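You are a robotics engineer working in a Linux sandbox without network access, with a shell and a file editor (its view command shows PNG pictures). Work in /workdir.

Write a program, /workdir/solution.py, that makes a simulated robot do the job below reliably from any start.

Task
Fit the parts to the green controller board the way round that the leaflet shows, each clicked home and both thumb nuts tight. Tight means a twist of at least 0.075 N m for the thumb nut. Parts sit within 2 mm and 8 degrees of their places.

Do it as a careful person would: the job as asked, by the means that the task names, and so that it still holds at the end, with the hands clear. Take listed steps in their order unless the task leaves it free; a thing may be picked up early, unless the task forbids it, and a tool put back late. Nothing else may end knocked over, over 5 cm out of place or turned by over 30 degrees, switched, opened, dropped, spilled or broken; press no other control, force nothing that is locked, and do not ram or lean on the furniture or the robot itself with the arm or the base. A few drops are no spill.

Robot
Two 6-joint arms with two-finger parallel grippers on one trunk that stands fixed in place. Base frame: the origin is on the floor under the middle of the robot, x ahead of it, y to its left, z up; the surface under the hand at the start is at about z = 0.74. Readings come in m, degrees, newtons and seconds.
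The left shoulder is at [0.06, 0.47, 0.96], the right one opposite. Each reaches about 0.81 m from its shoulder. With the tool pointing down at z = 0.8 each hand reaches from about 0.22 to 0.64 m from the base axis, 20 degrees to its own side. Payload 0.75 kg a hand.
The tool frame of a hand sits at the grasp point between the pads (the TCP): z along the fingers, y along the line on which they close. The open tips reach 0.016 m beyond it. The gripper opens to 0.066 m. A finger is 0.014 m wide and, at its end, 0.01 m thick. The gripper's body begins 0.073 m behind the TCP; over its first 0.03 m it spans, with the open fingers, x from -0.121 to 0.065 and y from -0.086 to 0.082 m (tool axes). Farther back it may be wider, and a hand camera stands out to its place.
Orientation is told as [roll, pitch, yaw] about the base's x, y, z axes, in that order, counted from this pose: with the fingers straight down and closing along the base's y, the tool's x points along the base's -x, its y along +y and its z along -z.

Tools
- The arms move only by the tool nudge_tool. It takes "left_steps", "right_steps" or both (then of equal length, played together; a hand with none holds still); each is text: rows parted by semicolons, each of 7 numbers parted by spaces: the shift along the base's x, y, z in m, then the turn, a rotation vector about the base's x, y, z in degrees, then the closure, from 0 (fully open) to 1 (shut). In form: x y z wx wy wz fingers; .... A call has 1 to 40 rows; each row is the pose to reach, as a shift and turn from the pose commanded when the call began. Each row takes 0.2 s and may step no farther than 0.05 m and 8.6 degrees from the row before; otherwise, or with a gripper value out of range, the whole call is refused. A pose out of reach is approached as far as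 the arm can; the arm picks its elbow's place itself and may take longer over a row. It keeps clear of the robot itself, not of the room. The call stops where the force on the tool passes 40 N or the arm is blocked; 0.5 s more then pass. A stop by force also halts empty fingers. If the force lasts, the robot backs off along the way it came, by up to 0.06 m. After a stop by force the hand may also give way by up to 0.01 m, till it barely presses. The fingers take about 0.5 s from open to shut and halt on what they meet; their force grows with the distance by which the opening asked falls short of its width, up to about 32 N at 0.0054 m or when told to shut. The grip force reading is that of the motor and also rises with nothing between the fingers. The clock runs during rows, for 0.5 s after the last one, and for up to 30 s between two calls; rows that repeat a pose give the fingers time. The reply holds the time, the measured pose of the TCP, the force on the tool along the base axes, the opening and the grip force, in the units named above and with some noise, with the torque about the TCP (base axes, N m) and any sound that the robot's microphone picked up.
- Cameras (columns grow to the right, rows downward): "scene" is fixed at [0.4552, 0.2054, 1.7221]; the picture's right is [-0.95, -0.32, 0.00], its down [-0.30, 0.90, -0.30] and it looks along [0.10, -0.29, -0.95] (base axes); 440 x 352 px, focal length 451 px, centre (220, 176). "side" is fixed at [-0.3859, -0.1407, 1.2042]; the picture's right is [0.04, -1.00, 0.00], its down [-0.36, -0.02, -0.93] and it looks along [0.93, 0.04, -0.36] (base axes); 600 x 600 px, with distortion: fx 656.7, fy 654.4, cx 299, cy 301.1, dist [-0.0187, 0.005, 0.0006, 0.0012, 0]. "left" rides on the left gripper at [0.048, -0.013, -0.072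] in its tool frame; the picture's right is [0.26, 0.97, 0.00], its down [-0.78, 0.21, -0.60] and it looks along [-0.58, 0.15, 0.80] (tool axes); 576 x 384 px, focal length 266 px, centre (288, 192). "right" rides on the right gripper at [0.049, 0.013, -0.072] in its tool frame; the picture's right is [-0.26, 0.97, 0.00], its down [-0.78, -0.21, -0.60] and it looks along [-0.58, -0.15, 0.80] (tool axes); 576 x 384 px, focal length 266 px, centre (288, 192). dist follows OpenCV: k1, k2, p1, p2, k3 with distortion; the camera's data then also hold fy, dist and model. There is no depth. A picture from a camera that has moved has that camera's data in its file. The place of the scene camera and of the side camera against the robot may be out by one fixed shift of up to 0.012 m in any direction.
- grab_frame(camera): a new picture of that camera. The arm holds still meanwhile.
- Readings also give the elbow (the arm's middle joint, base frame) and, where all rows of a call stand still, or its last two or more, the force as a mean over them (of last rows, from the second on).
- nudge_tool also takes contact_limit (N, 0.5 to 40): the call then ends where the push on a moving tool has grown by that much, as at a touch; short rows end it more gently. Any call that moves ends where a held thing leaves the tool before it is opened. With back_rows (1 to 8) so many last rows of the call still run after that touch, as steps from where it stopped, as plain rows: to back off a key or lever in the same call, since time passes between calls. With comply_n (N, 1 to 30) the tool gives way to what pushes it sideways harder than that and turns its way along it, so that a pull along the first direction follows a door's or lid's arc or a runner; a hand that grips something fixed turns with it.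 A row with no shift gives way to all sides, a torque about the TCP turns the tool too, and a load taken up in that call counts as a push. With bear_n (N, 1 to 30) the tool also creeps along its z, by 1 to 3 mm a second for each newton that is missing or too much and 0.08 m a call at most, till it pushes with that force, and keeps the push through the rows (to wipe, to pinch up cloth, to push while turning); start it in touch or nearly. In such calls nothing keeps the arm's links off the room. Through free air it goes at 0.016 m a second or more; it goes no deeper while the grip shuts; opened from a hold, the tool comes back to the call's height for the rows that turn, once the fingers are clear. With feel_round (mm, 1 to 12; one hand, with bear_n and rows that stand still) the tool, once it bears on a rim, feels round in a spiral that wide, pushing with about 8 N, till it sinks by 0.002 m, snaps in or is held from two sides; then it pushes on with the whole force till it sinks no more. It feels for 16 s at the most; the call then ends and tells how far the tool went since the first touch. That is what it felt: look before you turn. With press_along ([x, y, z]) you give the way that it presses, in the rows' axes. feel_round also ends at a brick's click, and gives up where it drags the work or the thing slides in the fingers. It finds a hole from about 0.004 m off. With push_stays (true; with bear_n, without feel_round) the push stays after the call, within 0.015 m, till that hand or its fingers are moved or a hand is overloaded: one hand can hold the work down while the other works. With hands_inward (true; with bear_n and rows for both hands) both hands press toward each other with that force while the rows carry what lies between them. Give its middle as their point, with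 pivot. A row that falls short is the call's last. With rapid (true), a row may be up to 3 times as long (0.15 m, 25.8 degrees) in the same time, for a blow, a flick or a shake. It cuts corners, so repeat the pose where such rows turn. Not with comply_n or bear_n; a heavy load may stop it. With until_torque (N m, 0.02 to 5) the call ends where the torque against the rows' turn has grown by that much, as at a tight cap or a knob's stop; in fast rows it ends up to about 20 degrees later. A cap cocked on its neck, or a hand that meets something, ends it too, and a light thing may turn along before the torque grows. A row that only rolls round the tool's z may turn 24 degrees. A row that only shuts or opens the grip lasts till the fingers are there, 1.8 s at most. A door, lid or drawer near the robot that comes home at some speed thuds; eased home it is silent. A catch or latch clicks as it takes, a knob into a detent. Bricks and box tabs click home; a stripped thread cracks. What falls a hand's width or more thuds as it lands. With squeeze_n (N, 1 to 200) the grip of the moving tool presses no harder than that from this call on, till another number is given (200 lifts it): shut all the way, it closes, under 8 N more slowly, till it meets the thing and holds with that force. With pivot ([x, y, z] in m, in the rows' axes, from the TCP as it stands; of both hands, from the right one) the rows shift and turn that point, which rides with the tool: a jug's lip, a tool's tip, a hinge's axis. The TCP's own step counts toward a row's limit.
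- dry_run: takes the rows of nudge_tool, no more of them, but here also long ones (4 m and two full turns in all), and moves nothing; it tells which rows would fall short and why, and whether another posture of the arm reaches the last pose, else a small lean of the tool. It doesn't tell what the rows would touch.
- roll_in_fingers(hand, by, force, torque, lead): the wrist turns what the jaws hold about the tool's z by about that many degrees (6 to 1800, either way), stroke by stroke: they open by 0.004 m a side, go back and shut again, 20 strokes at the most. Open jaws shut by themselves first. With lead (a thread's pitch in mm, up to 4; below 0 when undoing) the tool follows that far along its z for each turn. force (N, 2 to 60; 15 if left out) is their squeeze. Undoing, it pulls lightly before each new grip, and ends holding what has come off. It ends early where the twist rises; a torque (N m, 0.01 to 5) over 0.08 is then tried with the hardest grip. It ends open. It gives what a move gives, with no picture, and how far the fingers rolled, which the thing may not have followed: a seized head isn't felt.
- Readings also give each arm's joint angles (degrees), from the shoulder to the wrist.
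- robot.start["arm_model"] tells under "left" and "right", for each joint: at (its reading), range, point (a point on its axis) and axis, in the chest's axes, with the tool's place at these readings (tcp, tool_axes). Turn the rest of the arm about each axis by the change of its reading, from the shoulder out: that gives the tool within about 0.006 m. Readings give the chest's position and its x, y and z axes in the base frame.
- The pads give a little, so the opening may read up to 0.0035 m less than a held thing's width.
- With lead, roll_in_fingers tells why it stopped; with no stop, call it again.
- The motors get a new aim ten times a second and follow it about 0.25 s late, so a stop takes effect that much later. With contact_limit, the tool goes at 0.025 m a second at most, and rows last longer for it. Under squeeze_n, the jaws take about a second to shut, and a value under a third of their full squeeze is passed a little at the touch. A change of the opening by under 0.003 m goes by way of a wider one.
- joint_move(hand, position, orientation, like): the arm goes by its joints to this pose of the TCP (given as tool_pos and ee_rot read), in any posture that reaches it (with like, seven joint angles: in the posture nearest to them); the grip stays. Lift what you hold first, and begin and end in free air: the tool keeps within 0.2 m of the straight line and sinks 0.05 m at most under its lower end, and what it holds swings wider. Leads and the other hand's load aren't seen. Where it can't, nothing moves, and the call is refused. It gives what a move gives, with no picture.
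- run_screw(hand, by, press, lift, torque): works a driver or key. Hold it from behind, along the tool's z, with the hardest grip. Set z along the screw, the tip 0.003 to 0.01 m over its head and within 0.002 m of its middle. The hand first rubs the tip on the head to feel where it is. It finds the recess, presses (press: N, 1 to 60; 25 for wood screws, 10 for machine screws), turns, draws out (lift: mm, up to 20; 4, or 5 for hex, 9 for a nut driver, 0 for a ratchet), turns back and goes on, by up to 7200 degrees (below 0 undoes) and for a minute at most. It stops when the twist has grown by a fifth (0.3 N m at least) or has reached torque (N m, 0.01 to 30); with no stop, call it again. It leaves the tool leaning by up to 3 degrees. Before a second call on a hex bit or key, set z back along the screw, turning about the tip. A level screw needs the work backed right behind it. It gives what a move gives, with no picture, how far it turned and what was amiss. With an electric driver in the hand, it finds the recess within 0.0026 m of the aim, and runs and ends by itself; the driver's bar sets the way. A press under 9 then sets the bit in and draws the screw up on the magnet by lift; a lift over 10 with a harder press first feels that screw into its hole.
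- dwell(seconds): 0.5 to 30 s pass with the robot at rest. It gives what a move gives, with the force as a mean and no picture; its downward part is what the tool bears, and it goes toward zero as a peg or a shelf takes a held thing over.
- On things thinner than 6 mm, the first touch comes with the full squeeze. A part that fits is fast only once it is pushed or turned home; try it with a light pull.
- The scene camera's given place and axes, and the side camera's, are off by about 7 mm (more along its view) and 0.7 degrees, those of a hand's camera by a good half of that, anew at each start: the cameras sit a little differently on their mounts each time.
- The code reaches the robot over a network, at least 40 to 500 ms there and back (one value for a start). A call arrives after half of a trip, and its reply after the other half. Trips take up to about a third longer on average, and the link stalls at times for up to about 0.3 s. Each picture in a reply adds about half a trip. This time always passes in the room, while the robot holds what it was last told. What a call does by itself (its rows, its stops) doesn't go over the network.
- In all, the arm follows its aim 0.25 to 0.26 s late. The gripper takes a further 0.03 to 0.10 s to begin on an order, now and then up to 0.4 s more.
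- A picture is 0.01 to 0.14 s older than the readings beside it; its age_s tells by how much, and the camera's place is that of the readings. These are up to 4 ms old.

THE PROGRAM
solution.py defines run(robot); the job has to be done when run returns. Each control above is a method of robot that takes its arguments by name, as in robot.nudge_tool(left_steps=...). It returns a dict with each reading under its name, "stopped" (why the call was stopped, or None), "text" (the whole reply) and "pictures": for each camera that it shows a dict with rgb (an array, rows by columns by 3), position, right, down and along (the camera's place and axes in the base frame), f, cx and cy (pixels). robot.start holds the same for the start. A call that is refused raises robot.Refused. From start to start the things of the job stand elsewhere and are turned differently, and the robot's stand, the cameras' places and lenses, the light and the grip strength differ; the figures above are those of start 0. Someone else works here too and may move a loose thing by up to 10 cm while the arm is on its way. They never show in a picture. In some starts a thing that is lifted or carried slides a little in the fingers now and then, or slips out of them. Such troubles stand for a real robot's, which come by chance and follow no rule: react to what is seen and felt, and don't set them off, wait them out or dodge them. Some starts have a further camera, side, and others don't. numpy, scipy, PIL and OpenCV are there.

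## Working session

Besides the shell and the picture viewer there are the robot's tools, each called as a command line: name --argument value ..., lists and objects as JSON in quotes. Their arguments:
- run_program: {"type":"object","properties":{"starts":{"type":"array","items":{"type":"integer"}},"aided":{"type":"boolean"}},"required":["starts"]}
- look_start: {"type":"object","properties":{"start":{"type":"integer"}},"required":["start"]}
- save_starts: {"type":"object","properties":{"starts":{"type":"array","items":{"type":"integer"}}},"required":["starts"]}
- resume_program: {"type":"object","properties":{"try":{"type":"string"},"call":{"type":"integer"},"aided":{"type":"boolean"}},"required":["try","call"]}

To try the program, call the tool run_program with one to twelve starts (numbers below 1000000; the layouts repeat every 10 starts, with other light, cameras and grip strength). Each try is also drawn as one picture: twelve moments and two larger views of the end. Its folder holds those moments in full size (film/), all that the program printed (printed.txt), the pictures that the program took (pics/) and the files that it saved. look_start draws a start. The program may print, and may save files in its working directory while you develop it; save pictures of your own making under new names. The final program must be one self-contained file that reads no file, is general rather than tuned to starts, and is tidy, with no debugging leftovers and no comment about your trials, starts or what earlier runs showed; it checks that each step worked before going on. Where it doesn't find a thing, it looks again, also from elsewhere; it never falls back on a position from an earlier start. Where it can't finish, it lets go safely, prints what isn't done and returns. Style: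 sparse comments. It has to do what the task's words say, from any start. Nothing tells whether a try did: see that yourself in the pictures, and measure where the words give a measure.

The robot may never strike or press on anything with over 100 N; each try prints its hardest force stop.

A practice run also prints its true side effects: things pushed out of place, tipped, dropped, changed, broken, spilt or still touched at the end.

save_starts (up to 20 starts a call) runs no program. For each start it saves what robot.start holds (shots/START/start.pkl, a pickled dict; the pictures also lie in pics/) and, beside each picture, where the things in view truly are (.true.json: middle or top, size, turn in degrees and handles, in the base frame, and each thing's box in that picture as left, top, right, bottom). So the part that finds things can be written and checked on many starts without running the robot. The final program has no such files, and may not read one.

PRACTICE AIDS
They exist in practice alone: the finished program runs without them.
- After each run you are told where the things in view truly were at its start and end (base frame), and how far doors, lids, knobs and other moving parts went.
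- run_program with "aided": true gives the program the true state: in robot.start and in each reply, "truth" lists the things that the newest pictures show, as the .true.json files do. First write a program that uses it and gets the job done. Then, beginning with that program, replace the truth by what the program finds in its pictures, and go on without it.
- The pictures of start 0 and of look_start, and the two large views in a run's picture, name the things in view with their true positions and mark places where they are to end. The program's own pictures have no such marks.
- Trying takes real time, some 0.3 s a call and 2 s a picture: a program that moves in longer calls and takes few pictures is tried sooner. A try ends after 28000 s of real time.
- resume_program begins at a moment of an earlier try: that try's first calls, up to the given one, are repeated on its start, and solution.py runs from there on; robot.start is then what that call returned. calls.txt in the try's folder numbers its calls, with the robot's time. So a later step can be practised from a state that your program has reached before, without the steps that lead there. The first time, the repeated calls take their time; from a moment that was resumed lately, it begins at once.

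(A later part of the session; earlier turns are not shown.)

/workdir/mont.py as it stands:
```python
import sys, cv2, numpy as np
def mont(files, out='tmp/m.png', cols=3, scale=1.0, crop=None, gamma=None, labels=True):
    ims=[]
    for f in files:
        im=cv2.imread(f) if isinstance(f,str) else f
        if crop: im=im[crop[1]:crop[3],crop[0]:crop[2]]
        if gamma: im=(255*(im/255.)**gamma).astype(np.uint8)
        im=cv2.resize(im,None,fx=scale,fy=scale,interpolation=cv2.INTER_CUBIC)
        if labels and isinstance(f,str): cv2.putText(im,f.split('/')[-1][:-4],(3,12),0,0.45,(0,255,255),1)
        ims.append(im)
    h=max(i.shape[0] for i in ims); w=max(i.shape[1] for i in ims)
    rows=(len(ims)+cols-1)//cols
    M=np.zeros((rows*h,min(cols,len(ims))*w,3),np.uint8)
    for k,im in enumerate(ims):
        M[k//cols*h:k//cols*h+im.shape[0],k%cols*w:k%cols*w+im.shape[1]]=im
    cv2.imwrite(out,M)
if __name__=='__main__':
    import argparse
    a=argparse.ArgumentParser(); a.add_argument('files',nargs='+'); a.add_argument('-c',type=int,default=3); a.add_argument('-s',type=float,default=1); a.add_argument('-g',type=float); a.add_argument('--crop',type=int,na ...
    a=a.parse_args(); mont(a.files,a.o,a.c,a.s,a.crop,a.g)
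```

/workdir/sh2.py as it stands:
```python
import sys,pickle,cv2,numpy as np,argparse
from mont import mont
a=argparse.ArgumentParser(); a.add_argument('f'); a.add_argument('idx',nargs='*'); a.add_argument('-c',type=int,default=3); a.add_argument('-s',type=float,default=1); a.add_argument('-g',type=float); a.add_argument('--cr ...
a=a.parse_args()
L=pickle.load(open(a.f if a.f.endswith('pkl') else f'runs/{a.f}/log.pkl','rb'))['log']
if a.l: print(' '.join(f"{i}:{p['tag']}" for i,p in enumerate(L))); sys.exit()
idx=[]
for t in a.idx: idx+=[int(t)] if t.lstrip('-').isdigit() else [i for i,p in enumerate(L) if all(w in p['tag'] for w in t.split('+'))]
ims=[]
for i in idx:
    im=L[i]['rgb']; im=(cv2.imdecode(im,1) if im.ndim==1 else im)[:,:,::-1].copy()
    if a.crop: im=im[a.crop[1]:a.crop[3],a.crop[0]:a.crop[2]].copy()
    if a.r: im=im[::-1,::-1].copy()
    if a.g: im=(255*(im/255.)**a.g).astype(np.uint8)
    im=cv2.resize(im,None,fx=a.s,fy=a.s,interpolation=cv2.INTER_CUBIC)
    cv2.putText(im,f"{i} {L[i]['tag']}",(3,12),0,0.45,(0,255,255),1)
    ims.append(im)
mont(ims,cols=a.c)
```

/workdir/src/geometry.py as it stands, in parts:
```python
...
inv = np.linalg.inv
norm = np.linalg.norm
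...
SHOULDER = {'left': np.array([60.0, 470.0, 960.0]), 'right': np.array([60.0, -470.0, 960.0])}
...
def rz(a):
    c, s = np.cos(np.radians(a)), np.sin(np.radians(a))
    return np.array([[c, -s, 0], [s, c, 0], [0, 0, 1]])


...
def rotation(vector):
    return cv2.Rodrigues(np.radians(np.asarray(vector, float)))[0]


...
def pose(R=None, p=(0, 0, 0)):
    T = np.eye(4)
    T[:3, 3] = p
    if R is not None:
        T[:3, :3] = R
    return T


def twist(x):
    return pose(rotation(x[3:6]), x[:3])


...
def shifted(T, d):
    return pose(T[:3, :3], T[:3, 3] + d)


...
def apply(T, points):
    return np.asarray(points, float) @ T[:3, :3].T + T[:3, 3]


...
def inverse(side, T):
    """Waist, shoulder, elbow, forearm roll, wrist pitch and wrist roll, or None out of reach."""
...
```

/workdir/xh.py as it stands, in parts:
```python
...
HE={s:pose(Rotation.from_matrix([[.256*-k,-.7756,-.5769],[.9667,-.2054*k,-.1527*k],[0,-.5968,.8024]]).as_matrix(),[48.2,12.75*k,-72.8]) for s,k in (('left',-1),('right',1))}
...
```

View /workdir/tmp/m.png

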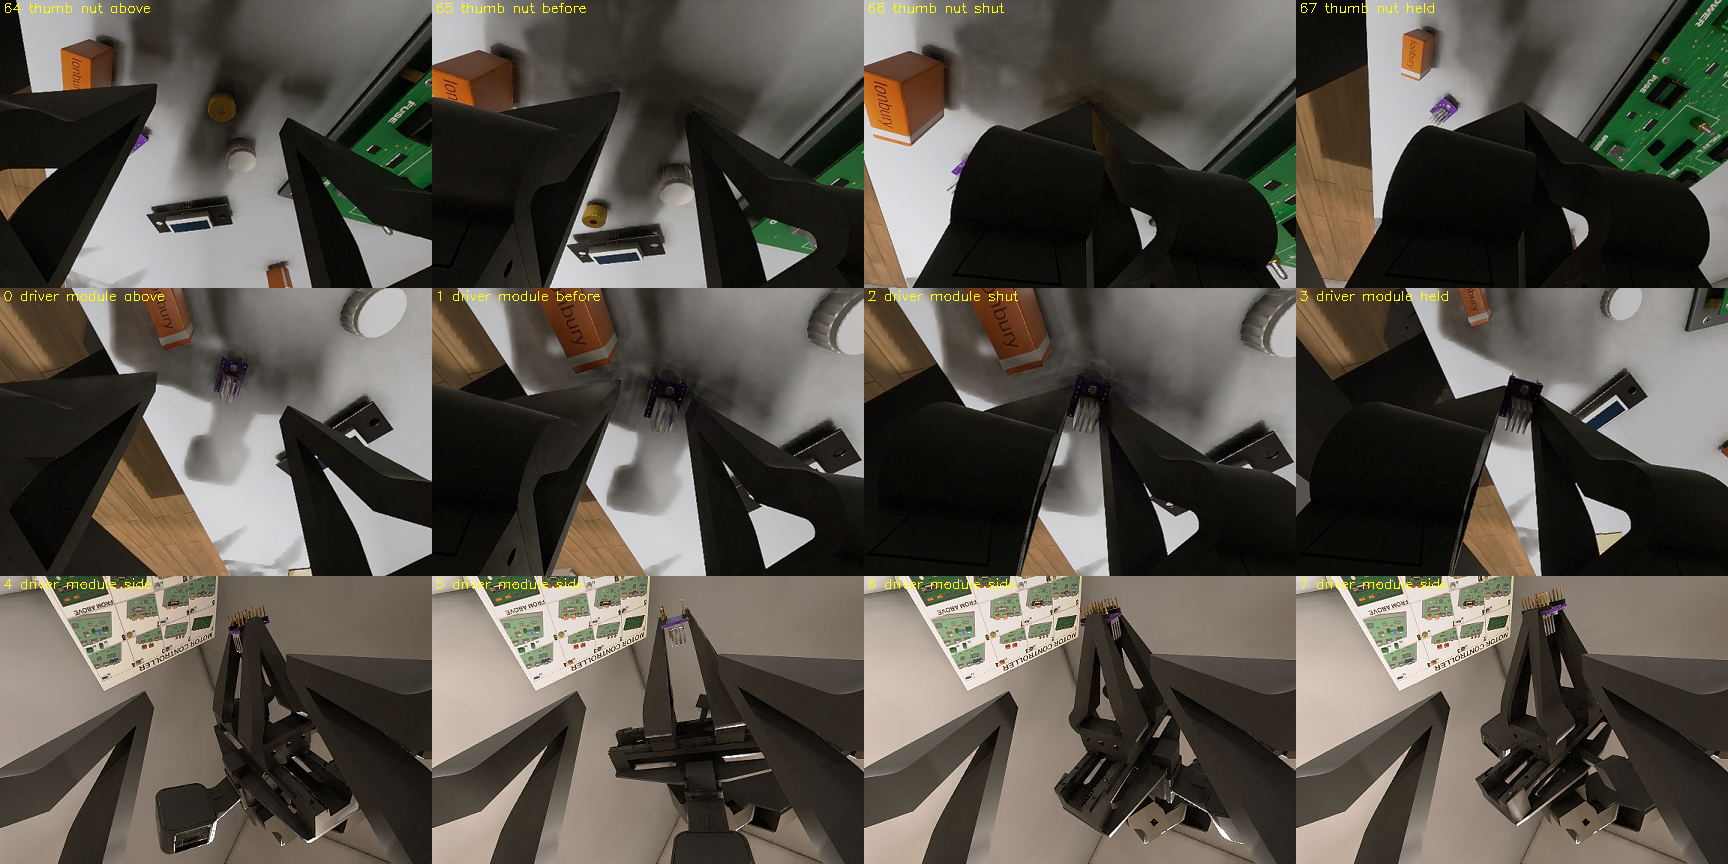

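```bash
cd /workdir && python sh2.py 010_start4 held -c 5 -s 1.6 -g 0.6 --crop 200 50 400 250
```

```text
(no output)
```

View /workdir/tmp/m.png

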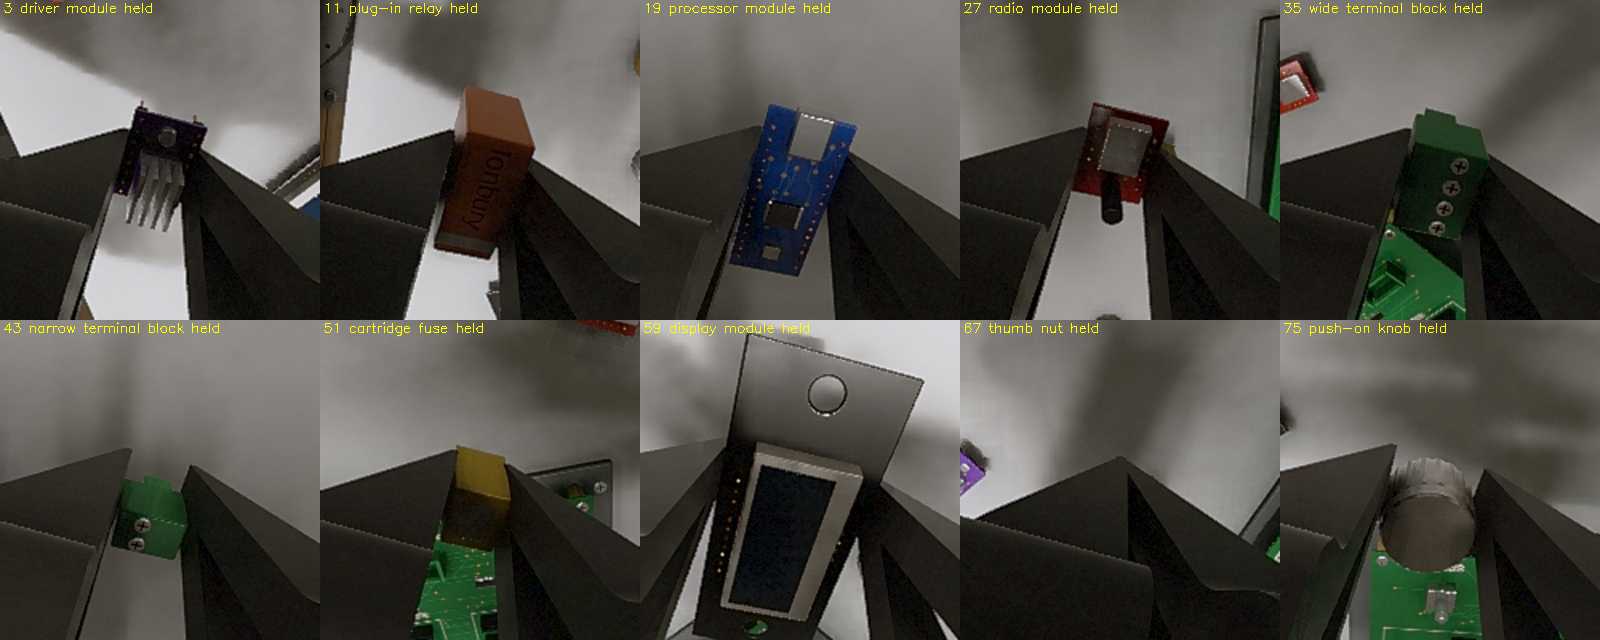

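```bash
cd /workdir && python - <<'E'
import pickle,cv2,numpy as np
from mont import mont
L=pickle.load(open('runs/010_start4/log.pkl','rb'))['log']
ims=[]
for i,p in enumerate(L):
    if 'side' in p['tag'] and 'nut' not in p['tag'] and i%4 in (0,1,2) :
        im=p['rgb'][10:130,270:390,::-1][::-1,::-1]
        im=cv2.resize((255*(im/255.)**0.7).astype(np.uint8),None,fx=2.4,fy=2.4,interpolation=cv2.INTER_CUBIC); cv2.putText(im,str(i),(3,12),0,0.45,(0,255,255),1); ims.append(im)
mont(ims,cols=6)
E
```

```text
(no output)
```

View /workdir/tmp/m.png

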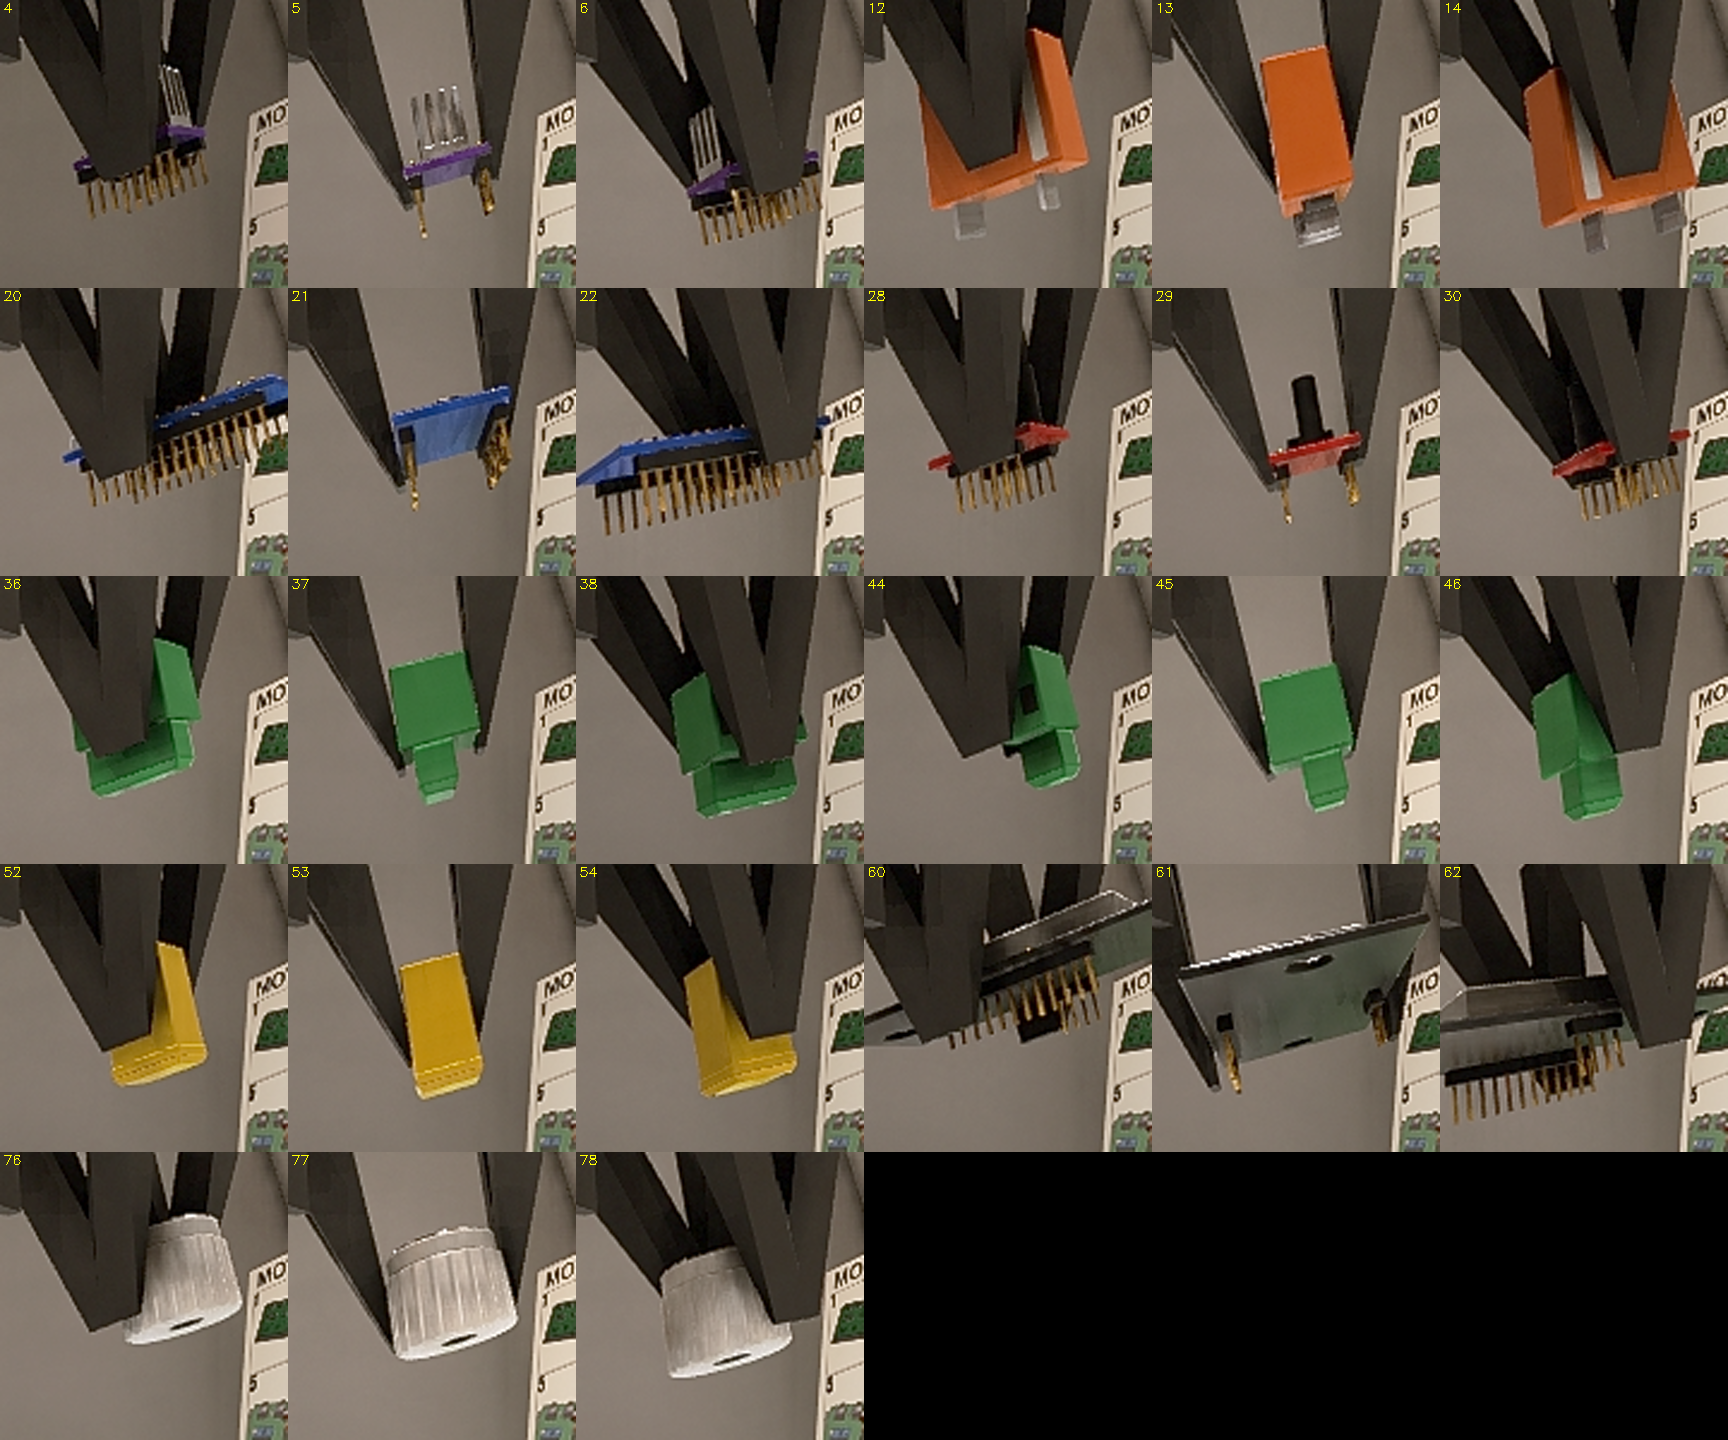

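```bash
cd /workdir && cat > tmp/f1.py <<'E'
import sys; sys.path.insert(0,'/workdir')
from xh import *
for run in sys.argv[1:]:
    D=pickle.load(open(f'runs/{run}/log.pkl','rb'))['A']; n=0
    for k,t in enumerate(D):
        if 'target' not in t: continue
        if t['tag']=='arrive': n+=1; print()
        if n not in (2,3,4,5): continue
        T=t['target']; e=t['T'][:3,3]-T[:3,3]; e=rz(-t['q'][0])@e; side='left' if '7' in run else 'right'
        print(t['tag'][:4],'e',e,'q-want',t['q']-inverse(side,T),'q-qc',t['q']-t['qc'],'r %.0f'%np.hypot(*(T[:3,3]-SHOULDER[side])[:2]))
E
python tmp/f1.py 010_start3; python - <<'E'
import sys; sys.path.insert(0,'/workdir')
from xh import *
D=pickle.load(open('runs/010_start4/log.pkl','rb'))['A']
for a,b,c in zip(D,D[1:],D[2:]):
    if b['tag']=='grip' and b['gf']>10: print(a['T'][:3,3]-a['target'][:3,3],b['T'][:3,3]-a['target'][:3,3])
print(D[5]['text'])
E
```

```text
arri e [ 1.5  -0.47  0.3 ] q-want [-0.17  0.29 -0.54  0.22  0.49 -0.09] q-qc [-0.02  0.27 -0.36  0.22  0.51 -0.31] r 341
down e [1.21 0.19 0.6 ] q-want [-0.02  0.1  -0.32  0.14  0.24  0.01] q-qc [-0.17  0.08 -0.14  0.21  0.26 -0.22] r 341
down e [1.16 0.41 0.2 ] q-want [ 0.01  0.14 -0.29  0.14  0.16  0.04] q-qc [-0.14  0.18 -0.27  0.21  0.3  -0.18] r 341
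down e [0.99 0.15 0.7 ] q-want [-0.07 -0.09 -0.04  0.23 -0.14 -0.4 ] q-qc [-0.22  0.01 -0.02  0.3   0.08 -0.25] r 341
down e [0.3  0.36 0.2 ] q-want [-0.01 -0.02 -0.02  0.17 -0.04 -0.3 ] q-qc [-0.16  0.08 -0.01  0.25  0.11 -0.53] r 341
down e [ 0.24  0.44 -0.4 ] q-want [-0.01  0.01  0.1   0.2  -0.28 -0.33] q-qc [-0.16  0.1   0.1   0.28 -0.15 -0.55] r 341
down e [0.3  0.36 0.3 ] q-want [-0.01 -0.04 -0.02  0.17 -0.02 -0.31] q-qc [-0.16  0.06  0.09  0.25 -0.03 -0.53] r 341
down e [ 0.01  0.25 -0.1 ] q-want [-0.03 -0.02  0.06  0.18 -0.12 -0.33] q-qc [-0.18  0.06  0.12  0.25 -0.14 -0.55] r 341
down e [0.02 0.39 0.2 ] q-want [ 0.01 -0.02 -0.03  0.15  0.07 -0.27] q-qc [-0.14  0.05  0.12  0.22 -0.01 -0.5 ] r 341
stay e [-0.12  0.4   0.  ] q-want [ 0.01 -0.01  0.01  0.15  0.02 -0.27] q-qc [-0.14  0.06  0.16  0.22 -0.03 -0.5 ] r 341
stay e [-0.26  0.42 -0.1 ] q-want [ 0.01 -0.01  0.05  0.15 -0.02 -0.27] q-qc [-0.14  0.06  0.19  0.22 -0.06 -0.49] r 341
stay e [ 0.35  0.14 -0.7 ] q-want [ 0.1   0.23 -0.2  -0.21  0.14  0.19] q-qc [-0.05  0.3   0.58 -0.13  0.1  -0.04] r 341

arri e [-0.37  0.75  0.5 ] q-want [-0.   -0.09  0.03  0.29  0.11  0.08] q-qc [-0.15  0.09  0.08  0.03  0.06  0.03] r 381
down e [-0.28  0.57  0.3 ] q-want [-0.04  0.02 -0.1   0.31  0.27  0.03] q-qc [-0.19  0.2  -0.05  0.28  0.23 -0.02] r 381
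down e [-0.1   0.66  0.3 ] q-want [-0.03  0.11 -0.26  0.33  0.48  0.02] q-qc [-0.18  0.3  -0.21  0.3   0.57 -0.03] r 381
down e [2.36 0.72 1.  ] q-want [-0.02 -0.02 -0.23  0.32 -0.21 -0.16] q-qc [-0.17  0.23 -0.18  0.29  0.12 -0.21] r 381
down e [1.59 0.88 0.6 ] q-want [ 0.03  0.1  -0.33  0.28  0.14 -0.19] q-qc [-0.12  0.34 -0.28  0.25  0.36 -0.32] r 381
down e [1.77 0.97 1.8 ] q-want [ 0.04 -0.03 -0.41  0.28  0.35 -0.18] q-qc [-0.11  0.25 -0.36  0.25  0.58 -0.31] r 381
down e [2.58 0.94 1.4 ] q-want [ 0.05 -0.01 -0.36  0.24 -0.01 -0.14] q-qc [-0.1   0.26 -0.3   0.21  0.39 -0.27] r 381
down e [ 3.02 -0.73  1.4 ] q-want [-0.23 -0.05 -0.27  0.31 -0.26 -0.37] q-qc [-0.08  0.21 -0.22  0.28  0.13 -0.5 ] r 381
down e [ 1.99 -0.72  1.  ] q-want [-0.21  0.03 -0.31  0.26  0.05 -0.32] q-qc [-0.36  0.27 -0.26  0.24  0.32 -0.45] r 381
stay e [ 1.9  -0.76  0.8 ] q-want [-0.21  0.04 -0.29  0.26  0.01 -0.33] q-qc [-0.36  0.28 -0.23  0.24  0.28 -0.46] r 381
stay e [ 2.26 -0.8   2.1 ] q-want [-0.2  -0.22 -0.17  0.22 -0.12 -0.29] q-qc [-0.35  2.1  -0.12  0.19  0.14 -0.42] r 381
stay e [ 0.86 -0.52  1.4 ] q-want [-0.18 -0.11 -0.17  0.28  0.19 -0.31] q-qc [-0.33  0.14 -0.12  0.26 -0.11 -0.44] r 381

arri e [ 1.65 -0.81 -0.5 ] q-want [-0.14  0.05  0.05  0.04 -0.59 -0.2 ] q-qc [-0.1   0.3   0.1   0.01 -0.33 -0.33] r 375
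down e [ 0.59 -0.98  0.3 ] q-want [-0.1  -0.06  0.02 -0.12 -0.17  0.04] q-qc [-0.25  0.2   0.07 -0.15 -0.37 -0.09] r 375
down e [ 1.31 -1.05  0.1 ] q-want [-0.18 -0.   -0.02  0.05 -0.34 -0.16] q-qc [-0.33  0.22  0.03 -0.2  -0.07 -0.43] r 375
down e [ 0.66 -0.9  -0.8 ] q-want [-0.13  0.13 -0.01 -0.02 -0.26 -0.06] q-qc [-0.28  0.35  0.04 -0.05 -0.16 -0.17] r 375
down e [ 0.85 -0.67 -0.3 ] q-want [-0.1   0.09 -0.08 -0.02 -0.16  0.08] q-qc [-0.25  0.38 -0.02 -0.05 -0.19 -0.03] r 375
down e [ 0.18 -0.38  0.7 ] q-want [-0.05 -0.14  0.05 -0.02 -0.05  0.12] q-qc [-0.2   0.2   0.1  -0.05 -0.17 -0.15] r 375
down e [ 0.25 -0.3   1.  ] q-want [-0.04 -0.17  0.02 -0.02  0.    0.14] q-qc [-0.19  0.17  0.1  -0.05 -0.14 -0.14] r 375
down e [0.2  0.26 0.2 ] q-want [ 0.04 -0.   -0.05  0.    0.05  0.2 ] q-qc [-0.11  0.25  0.02 -0.03 -0.08 -0.07] r 375
down e [-0.4   0.63  1.6 ] q-want [ 0.09 -0.21 -0.07  0.02  0.41  0.14] q-qc [-0.06  0.04  0.01 -0.01  0.3  -0.14] r 375
stay e [-0.62  0.68  0.3 ] q-want [ 0.09  0.01 -0.1   0.04  0.37  0.13] q-qc [ 0.13  0.16 -0.02  0.01  0.26 -0.15] r 375
stay e [-0.69  0.61  0.1 ] q-want [ 0.08  0.03 -0.07  0.04  0.33  0.12] q-qc [ 0.12  0.17  0.    0.01  0.22 -0.16] r 375
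stay e [-0.83  0.59  0.  ] q-want [ 0.08  0.02 -0.04  0.04  0.3   0.11] q-qc [ 0.11  0.17  0.04  0.01  0.19 -0.16] r 375

arri e [-1.97  0.05 -1.7 ] q-want [-0.01 -0.1   0.55  0.04 -0.22 -0.  ] q-qc [-0.16  0.05  0.62  0.01 -0.33 -0.11] r 525
down e [-2.36  0.2  -3.5 ] q-want [ 0.03  0.17  0.4  -0.01 -0.07  0.05] q-qc [-0.12  0.32  1.08 -0.04 -0.19 -0.06] r 525
down e [-2.24  0.69 -2.8 ] q-want [0.06 0.2  0.21 0.05 0.17 0.05] q-qc [-0.09  0.43  0.89  0.02  0.03 -0.22] r 525
down e [-1.59  0.43 -1.2 ] q-want [ 0.05  0.14 -0.01 -0.01  0.37  0.07] q-qc [ 0.09  0.47  0.67 -0.04  0.22 -0.2 ] r 525
down e [ 0.44  0.54 -0.4 ] q-want [ 0.03  0.08 -0.07  0.09 -0.07  0.41] q-qc [ 0.06  0.41  0.    0.06 -0.22  0.14] r 525
down e [-1.26  0.68 -0.4 ] q-want [ 0.07 -0.22  0.5   0.   -0.28  0.49] q-qc [ 0.11  0.16  0.57 -0.03 -0.46  0.22] r 525
down e [-1.76  0.57 -0.4 ] q-want [ 0.06 -0.06  0.21  0.02  0.22  0.47] q-qc [ 0.09  0.31  0.88 -0.01 -0.11  0.19] r 525
down e [-1.63  0.52  0.2 ] q-want [ 0.05 -0.09  0.13  0.02  0.32  0.46] q-qc [ 0.09  0.25  0.81 -0.01 -0.01  0.19] r 525
down e [-1.72  0.48  0.  ] q-want [ 0.05  0.01 -0.01 -0.01  0.5   0.48] q-qc [ 0.09  0.3   0.77 -0.04  0.34  0.2 ] r 525
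stay e [-1.49  0.47  0.  ] q-want [ 0.05 -0.05  0.09  0.02  0.32  0.46] q-qc [ 0.08  0.25  0.87 -0.01  0.15  0.18] r 525
stay e [-1.27  0.45 -0.  ] q-want [ 0.04 -0.    0.01  0.02  0.36  0.45] q-qc [ 0.08  0.3   0.68 -0.01  0.19  0.18] r 525
stay e [-1.14  0.4   0.  ] q-want [ 0.04  0.02 -0.04  0.02  0.38  0.45] q-qc [ 0.07  0.32  0.63 -0.01  0.22  0.18] r 525









[-0.98  1.84 -1.03] [-0.8   2.13 -1.63]
[ 1.   -0.14 -0.93] [ 0.99  0.45 -1.63]
[-0.12  0.51 -0.32] [ 0.58  0.38 -0.91]
[-0.19  0.59  0.45] [-0.89  1.3  -0.95]
[ 1.58  0.17 -0.17] [-0.02  0.38 -1.78]
[ 2.83 -0.37  1.34] [ 2.43 -0.17  0.54]
[ 0.53 -0.36 -0.12] [ 1.23 -0.87 -0.12]
[-0.75  0.19 -1.03] [-0.06 -0.42 -1.32]
[ 0.86 -1.25  1.  ] [ 1.05 -0.85  0.2 ]
[-0.29  0.11 -0.49] [-0.2  -0.29 -0.7 ]
clock: 15.6
left_tool_pos: [0.3136, 0.0933, 0.7682]
left_ee_rot: [-0.7, -0.8, -115.3]
left_force: [-6.0, 9.6, 4.3]
left_ft_torque: [0.21, 0.14, -0.01]
left_gripper_width: 0.0357
left_finger_force: 0.0
left_joint angles: [55.6, 36.9, 0.0, 93.9, 1.4, 49.4, -60.7]
left_elbow: [0.1893, 0.2825, 1.1659]
right_tool_pos: [0.2903, -0.1102, 0.9177]
right_ee_rot: [-12.3, -89.5, 70.3]
right_force: [0.8, 1.4, 6.6]
right_ft_torque: [-0.29, 0.08, 0.03]
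right_gripper_width: 0.066
right_finger_force: 0.0
right_joint angles: [56.8, 22.6, 0.0, 146.4, -1.2, -78.5, 0.1]
right_elbow: [0.1525, -0.3285, 1.2117]
left joints allow a turn about the tool's z of: [110.0, -230.0]
chest position: [-0.0001, 0.0001, 0.9599]
chest axes: [[1.0, 0.0, 0.0], [0.0, 1.0, 0.0], [0.0, 0.0, 1.0]]
```

```bash
cd /workdir && python - <<'E'
import pickle,cv2,numpy as np
from mont import mont
ims=[]
for k in range(20):
    s=pickle.load(open(f'shots/{k}/start.pkl','rb')); side='left' if k%10 in (4,5,7) else 'right'
    im=cv2.resize(s['pictures'][side]['rgb'][::-1,::-1,::-1],None,fx=0.62,fy=0.62,interpolation=cv2.INTER_AREA); cv2.putText(im,str(k),(3,12),0,0.45,(0,255,255),1); ims.append(im)
mont(ims,cols=5)
E
```

```text
(no output)
```

View /workdir/tmp/m.png

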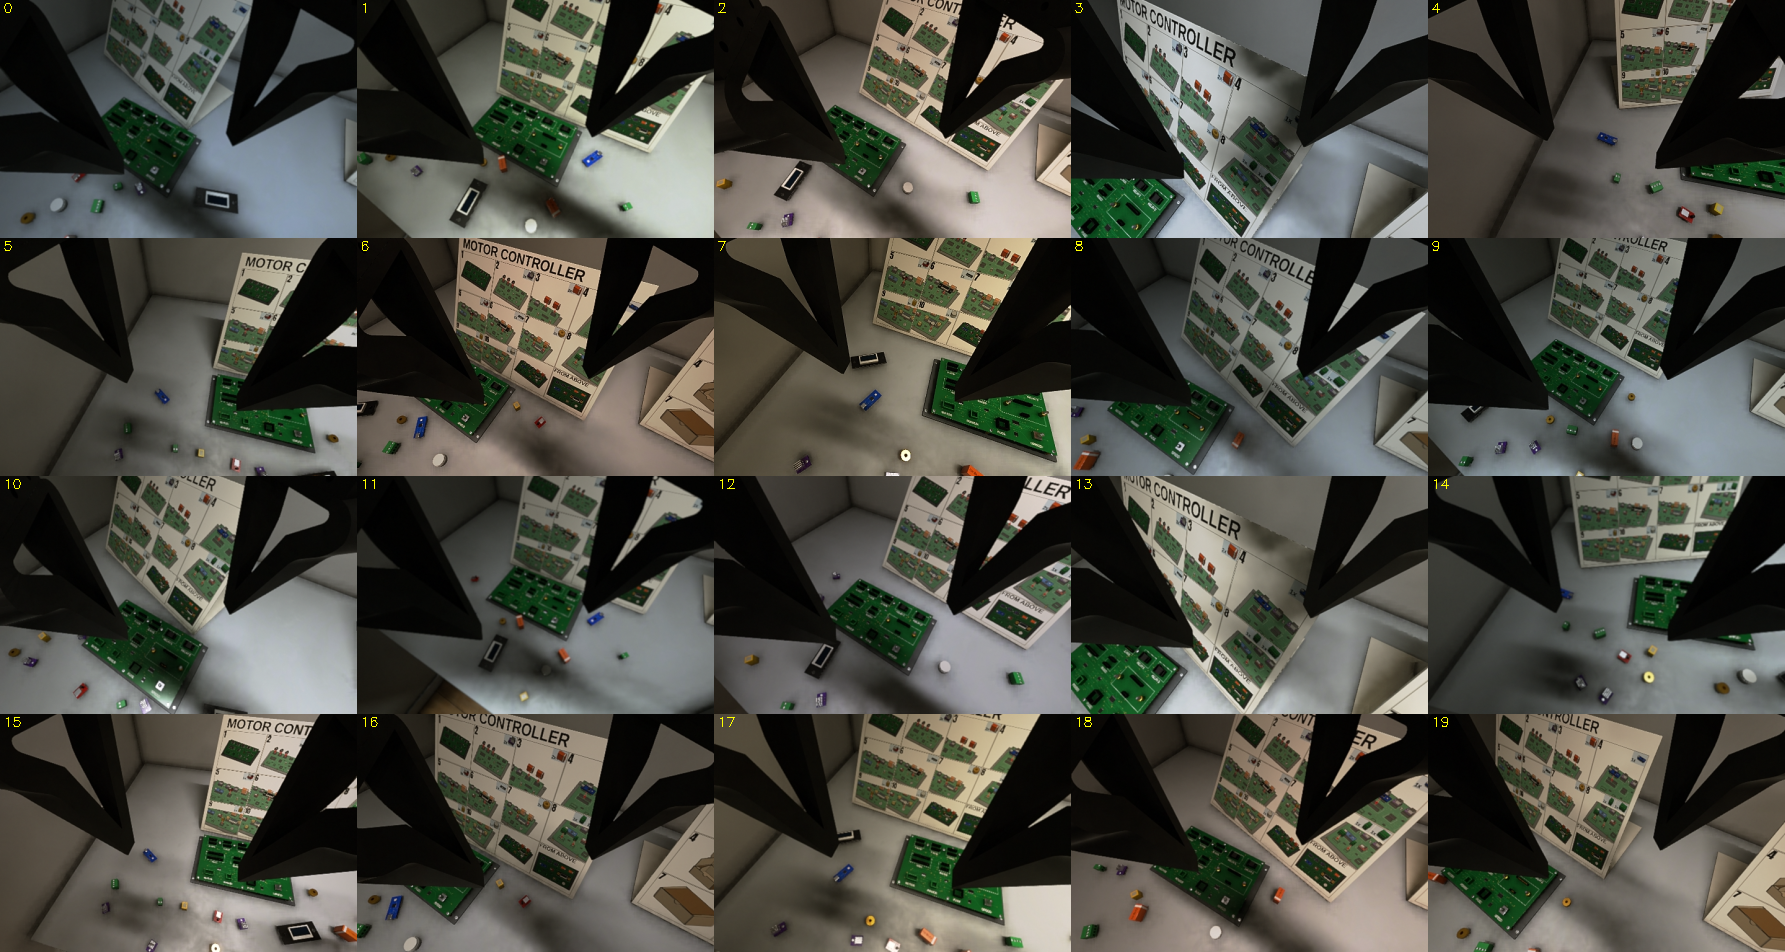

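```bash
cd /workdir && python - <<'E'
import pickle,cv2,numpy as np
from mont import mont
ims=[]
for run in ('010_start3','010_start7'):
  L=pickle.load(open(f'runs/{run}/log.pkl','rb'))['log']
  for p in [L[0],L[2],L[3]]:
    im=(255*(p['rgb'][:,:,::-1]/255.)**0.5).astype(np.uint8).copy(); cv2.putText(im,'%s %.1f'%(p['cam'],p['w']),(3,12),0,0.45,(0,255,255),1); ims.append(im)
mont(ims,cols=3)
E
```

```text
(no output)
```

View /workdir/tmp/m.png

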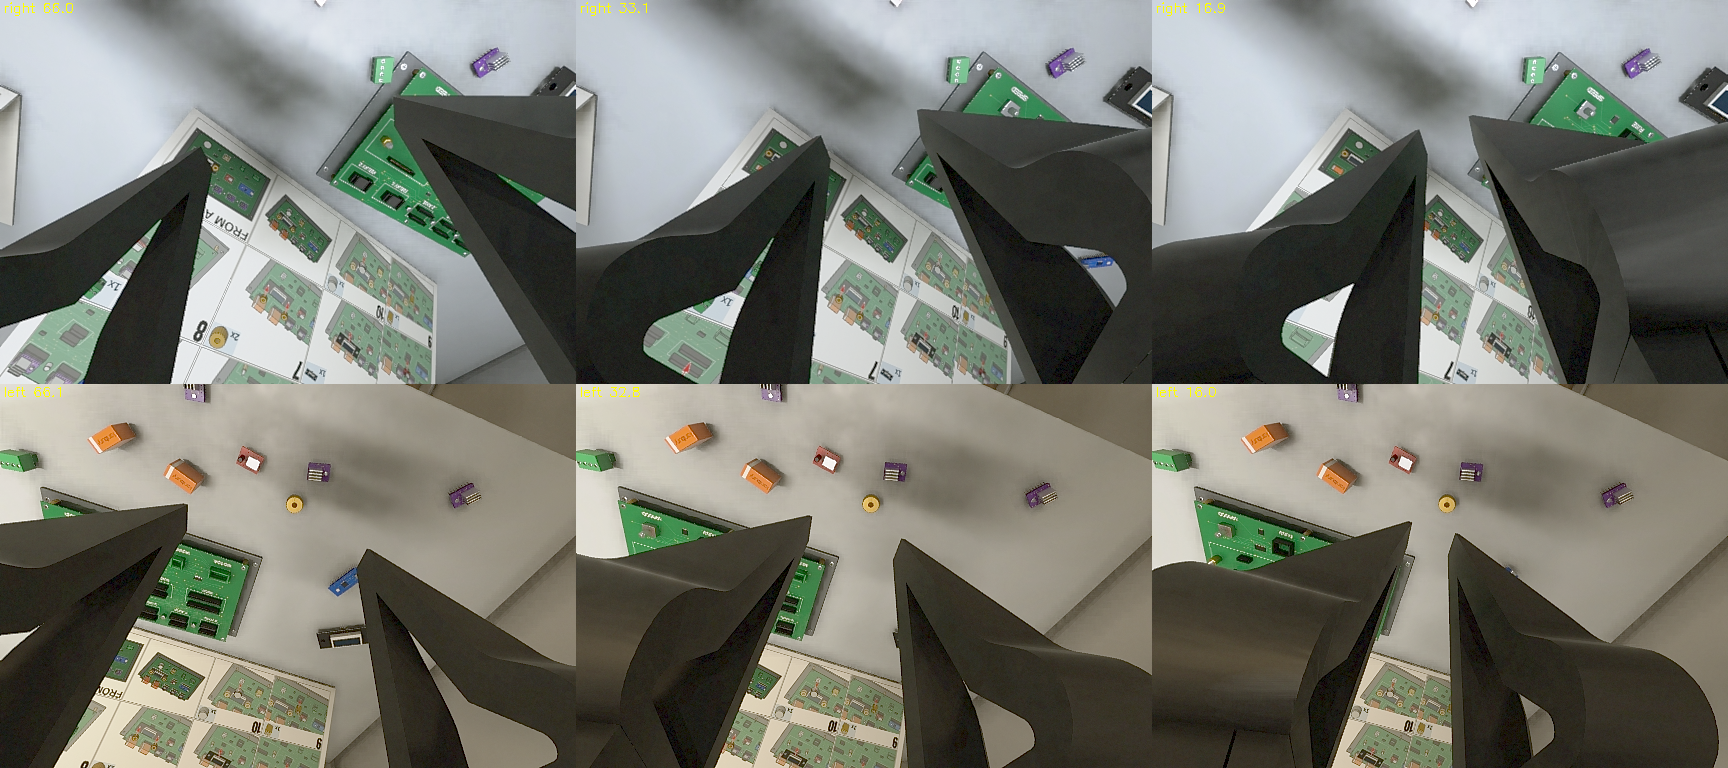

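```bash
cd /workdir && cat > fing.py <<'E'
from xh import *
from mont import mont
F,C=266.5,np.array([288.,192.])
def proj(T,P): Q=apply(T,P); return Q[...,:2]/Q[...,2:]*F+C-PIX
PIX=0.5
def segs(m,w):
    a,t,z0,dx1,dy1,dx2,dy2,t2,x0=m; S=[]
    for s in (1,-1):
        A=np.array([x0+a,s*(w/2+t),z0]); B=np.array([x0-a,s*(w/2+t2),z0]); A2=np.array([x0+a,s*(w/2+t2),z0])
        d1=np.array([dx1,s*dy1,-1]); d2=np.array([-dx2,s*dy2,-1])
        S+=[(A+d1*2,A+d1*(26 if w>60 else 14),s,14),(A2+(B-A2)*.25,A2+(B-A2)*.75,-s,4),(B+d2*3,B+d2*50,-s,24)]
    return S
def pts(m,w,T):
    U=[];N=[]
    for a,b,s,n in segs(m,w):
        u=proj(T,np.linspace(a,b,n)); d=u[-1]-u[0]; d/=norm(d); U.append(u); N.append(np.tile(s*np.array([d[1],-d[0]]),(n,1)))
    return np.concatenate(U),np.concatenate(N)
def samp(g,U): return cv2.remap(g,U[...,0].astype(np.float32),U[...,1].astype(np.float32),cv2.INTER_LINEAR,borderMode=cv2.BORDER_REPLICATE)
def edges(g,U,N,r=5):
    t=np.arange(-r,r+.1,.5); P=samp(g,U[:,None]+N[:,None]*t[:,None]); 
    lo=P[:,:3].mean(1); hi=P[:,-3:].mean(1); mid=(lo+hi)/2
    k=np.argmax(P>mid[:,None],1).clip(1); i=np.arange(len(U))
    e=t[k-1]+.5*(mid-P[i,k-1])/(P[i,k]-P[i,k-1]+1e-6)
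    ok=(hi>2*lo+25)&(P[:,-6:].std(1)<0.12*hi)&(U>3).all(1)&(U<[572,380]).all(1)
    return U+N*e[:,None],ok
def coarse(g,m,w,he):
    best=(-1e9,0); G=np.log(cv2.GaussianBlur(g,(0,0),1.5)+15)
    for st,rng in ((2.5,4),(1,2)):
        c=np.zeros(3) if st>2 else best[1]
        for d in np.stack(np.meshgrid(*[np.arange(-rng,rng+1)*st]*3),-1).reshape(-1,3)+c:
            U,N=pts(m,w,inv(shifted(he,d))); sc=(samp(G,(U+N*2*st)[None])-samp(G,(U-N*2*st)[None])).mean()
            if sc>best[0]: best=(sc,d)
    return best[1]
if __name__=='__main__':
    m=np.array([3.5,1.5,16,0.33,0.33,0.33,0,0,0]); data={}
    for run in ('010_start3','010_start7','010_start4'):
        for p in pickle.load(open(f'runs/{run}/log.pkl','rb'))['log']:
            if p['tag']=='fingers' and p['w']>10 or 'above' in p['tag'] or 'before' in p['tag']: data.setdefault((int(run[-1]),p['cam']),[]).append((p['rgb'].mean(2).astype(np.float32),p['w']))
    for k in range(20):
        s=pickle.load(open(f'shots/{k}/start.pkl','rb'))
        for side in ('left','right'): data.setdefault((k,side),[]).append((s['pictures'][side]['rgb'].mean(2).astype(np.float32),66.))
    keys=list(data); X=np.zeros((len(keys),6))
    kin={(3,'right'):twist([-3.16,3.15,6.83,-.52,.05,-.08]),(4,'left'):twist([-2.43,1.39,-1.58,-.05,-.02,.11])}
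    def HEof(key,x): return pose(rotation(x[3:])@HE[key[1]][:3,:3],HE[key[1]][:3,3]+x[:3])
    for i,k in enumerate(keys): X[i,:3]=coarse(data[k][0][0],m,data[k][0][1],HE[k[1]])
    for it,r in enumerate((12,8,6,5,5)):
        obs=[]
        for i,k in enumerate(keys):
            for g,w in data[k][:8]:
                U,N=pts(m,w,inv(HEof(k,X[i]))); E,ok=edges(g,U,N,r); obs.append((i,w,E,ok))
        def res(x,split=False):
            m=x[:9]; X=x[9:].reshape(-1,6); out=[]
            for i,w,E,ok in obs:
                U,N=pts(m,w,inv(HEof(keys[i],X[i]))); out.append((((E-U)*N).sum(1))[ok])
            if split: return out
            for k,D in kin.items(): out.append((HEof(k,X[keys.index(k)])[:3,3]-(HE[k[1]]@D)[:3,3])*1)
            return np.concatenate(out+[(X*[.05,.05,.05,1,1,1]).ravel(),m[7:9]*[1,0]])
        r_=least_squares(res,np.r_[m,X.ravel()],loss='soft_l1',f_scale=0.3,max_nfev=4); m=r_.x[:9]; X=r_.x[9:].reshape(-1,6)
        R=np.concatenate(res(r_.x,True)); print(m,len(R),np.median(np.abs(R)),X.mean(0),X.std(0))
    for k,D in kin.items(): print(k,X[keys.index(k)],(HE[k[1]]@D)[:3,3]-HE[k[1]][:3,3])
    pickle.dump((m,dict(zip(keys,X))),open('tmp/fing.pkl','wb'))
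    ims=[]
    for j in (0,2,6,7,14,15):
        i,w,E,ok=obs[j]; g=[d for k in keys for d in data[k][:8]][j][0]; U,N=pts(m,w,inv(HEof(keys[i],X[i])))
        im=cv2.resize(cv2.cvtColor((255*(g/255)**.6).astype(np.uint8),cv2.COLOR_GRAY2BGR),None,fx=1,fy=1)
        for u,o,n in zip(U,ok,N): cv2.circle(im,tuple(np.round(u).astype(int)),1,(0,255,0) if o else (0,0,255),-1)
        ims.append(im)
    mont(ims)
E
time python fing.py
```

```text
[ 5.24  1.74 17.04  0.07  0.72  0.28  0.1  -1.82  0.26] 3182 2.3412547637649044 [-4.94 -0.08  4.72  0.02 -0.03  0.04] [2.95 2.56 3.74 0.15 0.16 0.19]
[ 5.24  1.74 17.04  0.07  0.72  0.28  0.1  -1.82  0.26] 2916 1.9576371982693723 [-4.94 -0.08  4.72  0.02 -0.03  0.04] [2.95 2.56 3.74 0.15 0.16 0.19]
[ 5.24  1.74 17.04  0.07  0.72  0.28  0.1  -1.82  0.26] 2528 1.6545960605144385 [-4.94 -0.08  4.72  0.02 -0.03  0.04] [2.95 2.56 3.74 0.15 0.16 0.19]
[ 5.24  1.74 17.04  0.07  0.72  0.28  0.1  -1.82  0.26] 2195 1.3819561600684929 [-4.94 -0.08  4.72  0.02 -0.03  0.04] [2.95 2.56 3.74 0.15 0.16 0.19]
[ 5.24  1.74 17.04  0.07  0.72  0.28  0.1  -1.82  0.26] 2195 1.3819561600684929 [-4.94 -0.08  4.72  0.02 -0.03  0.04] [2.95 2.56 3.74 0.15 0.16 0.19]
(3, 'right') [-10.44  -5.03   7.32   0.23  -0.63  -0.07] [-5.57 -4.74  3.6 ]
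(4, 'left') [-5.16 -2.33  0.03 -0.27 -0.13 -0.22] [-0.79 -2.3  -2.1 ]
real	1m38.589s
user	1m38.715s
sys	0m0.530s
```

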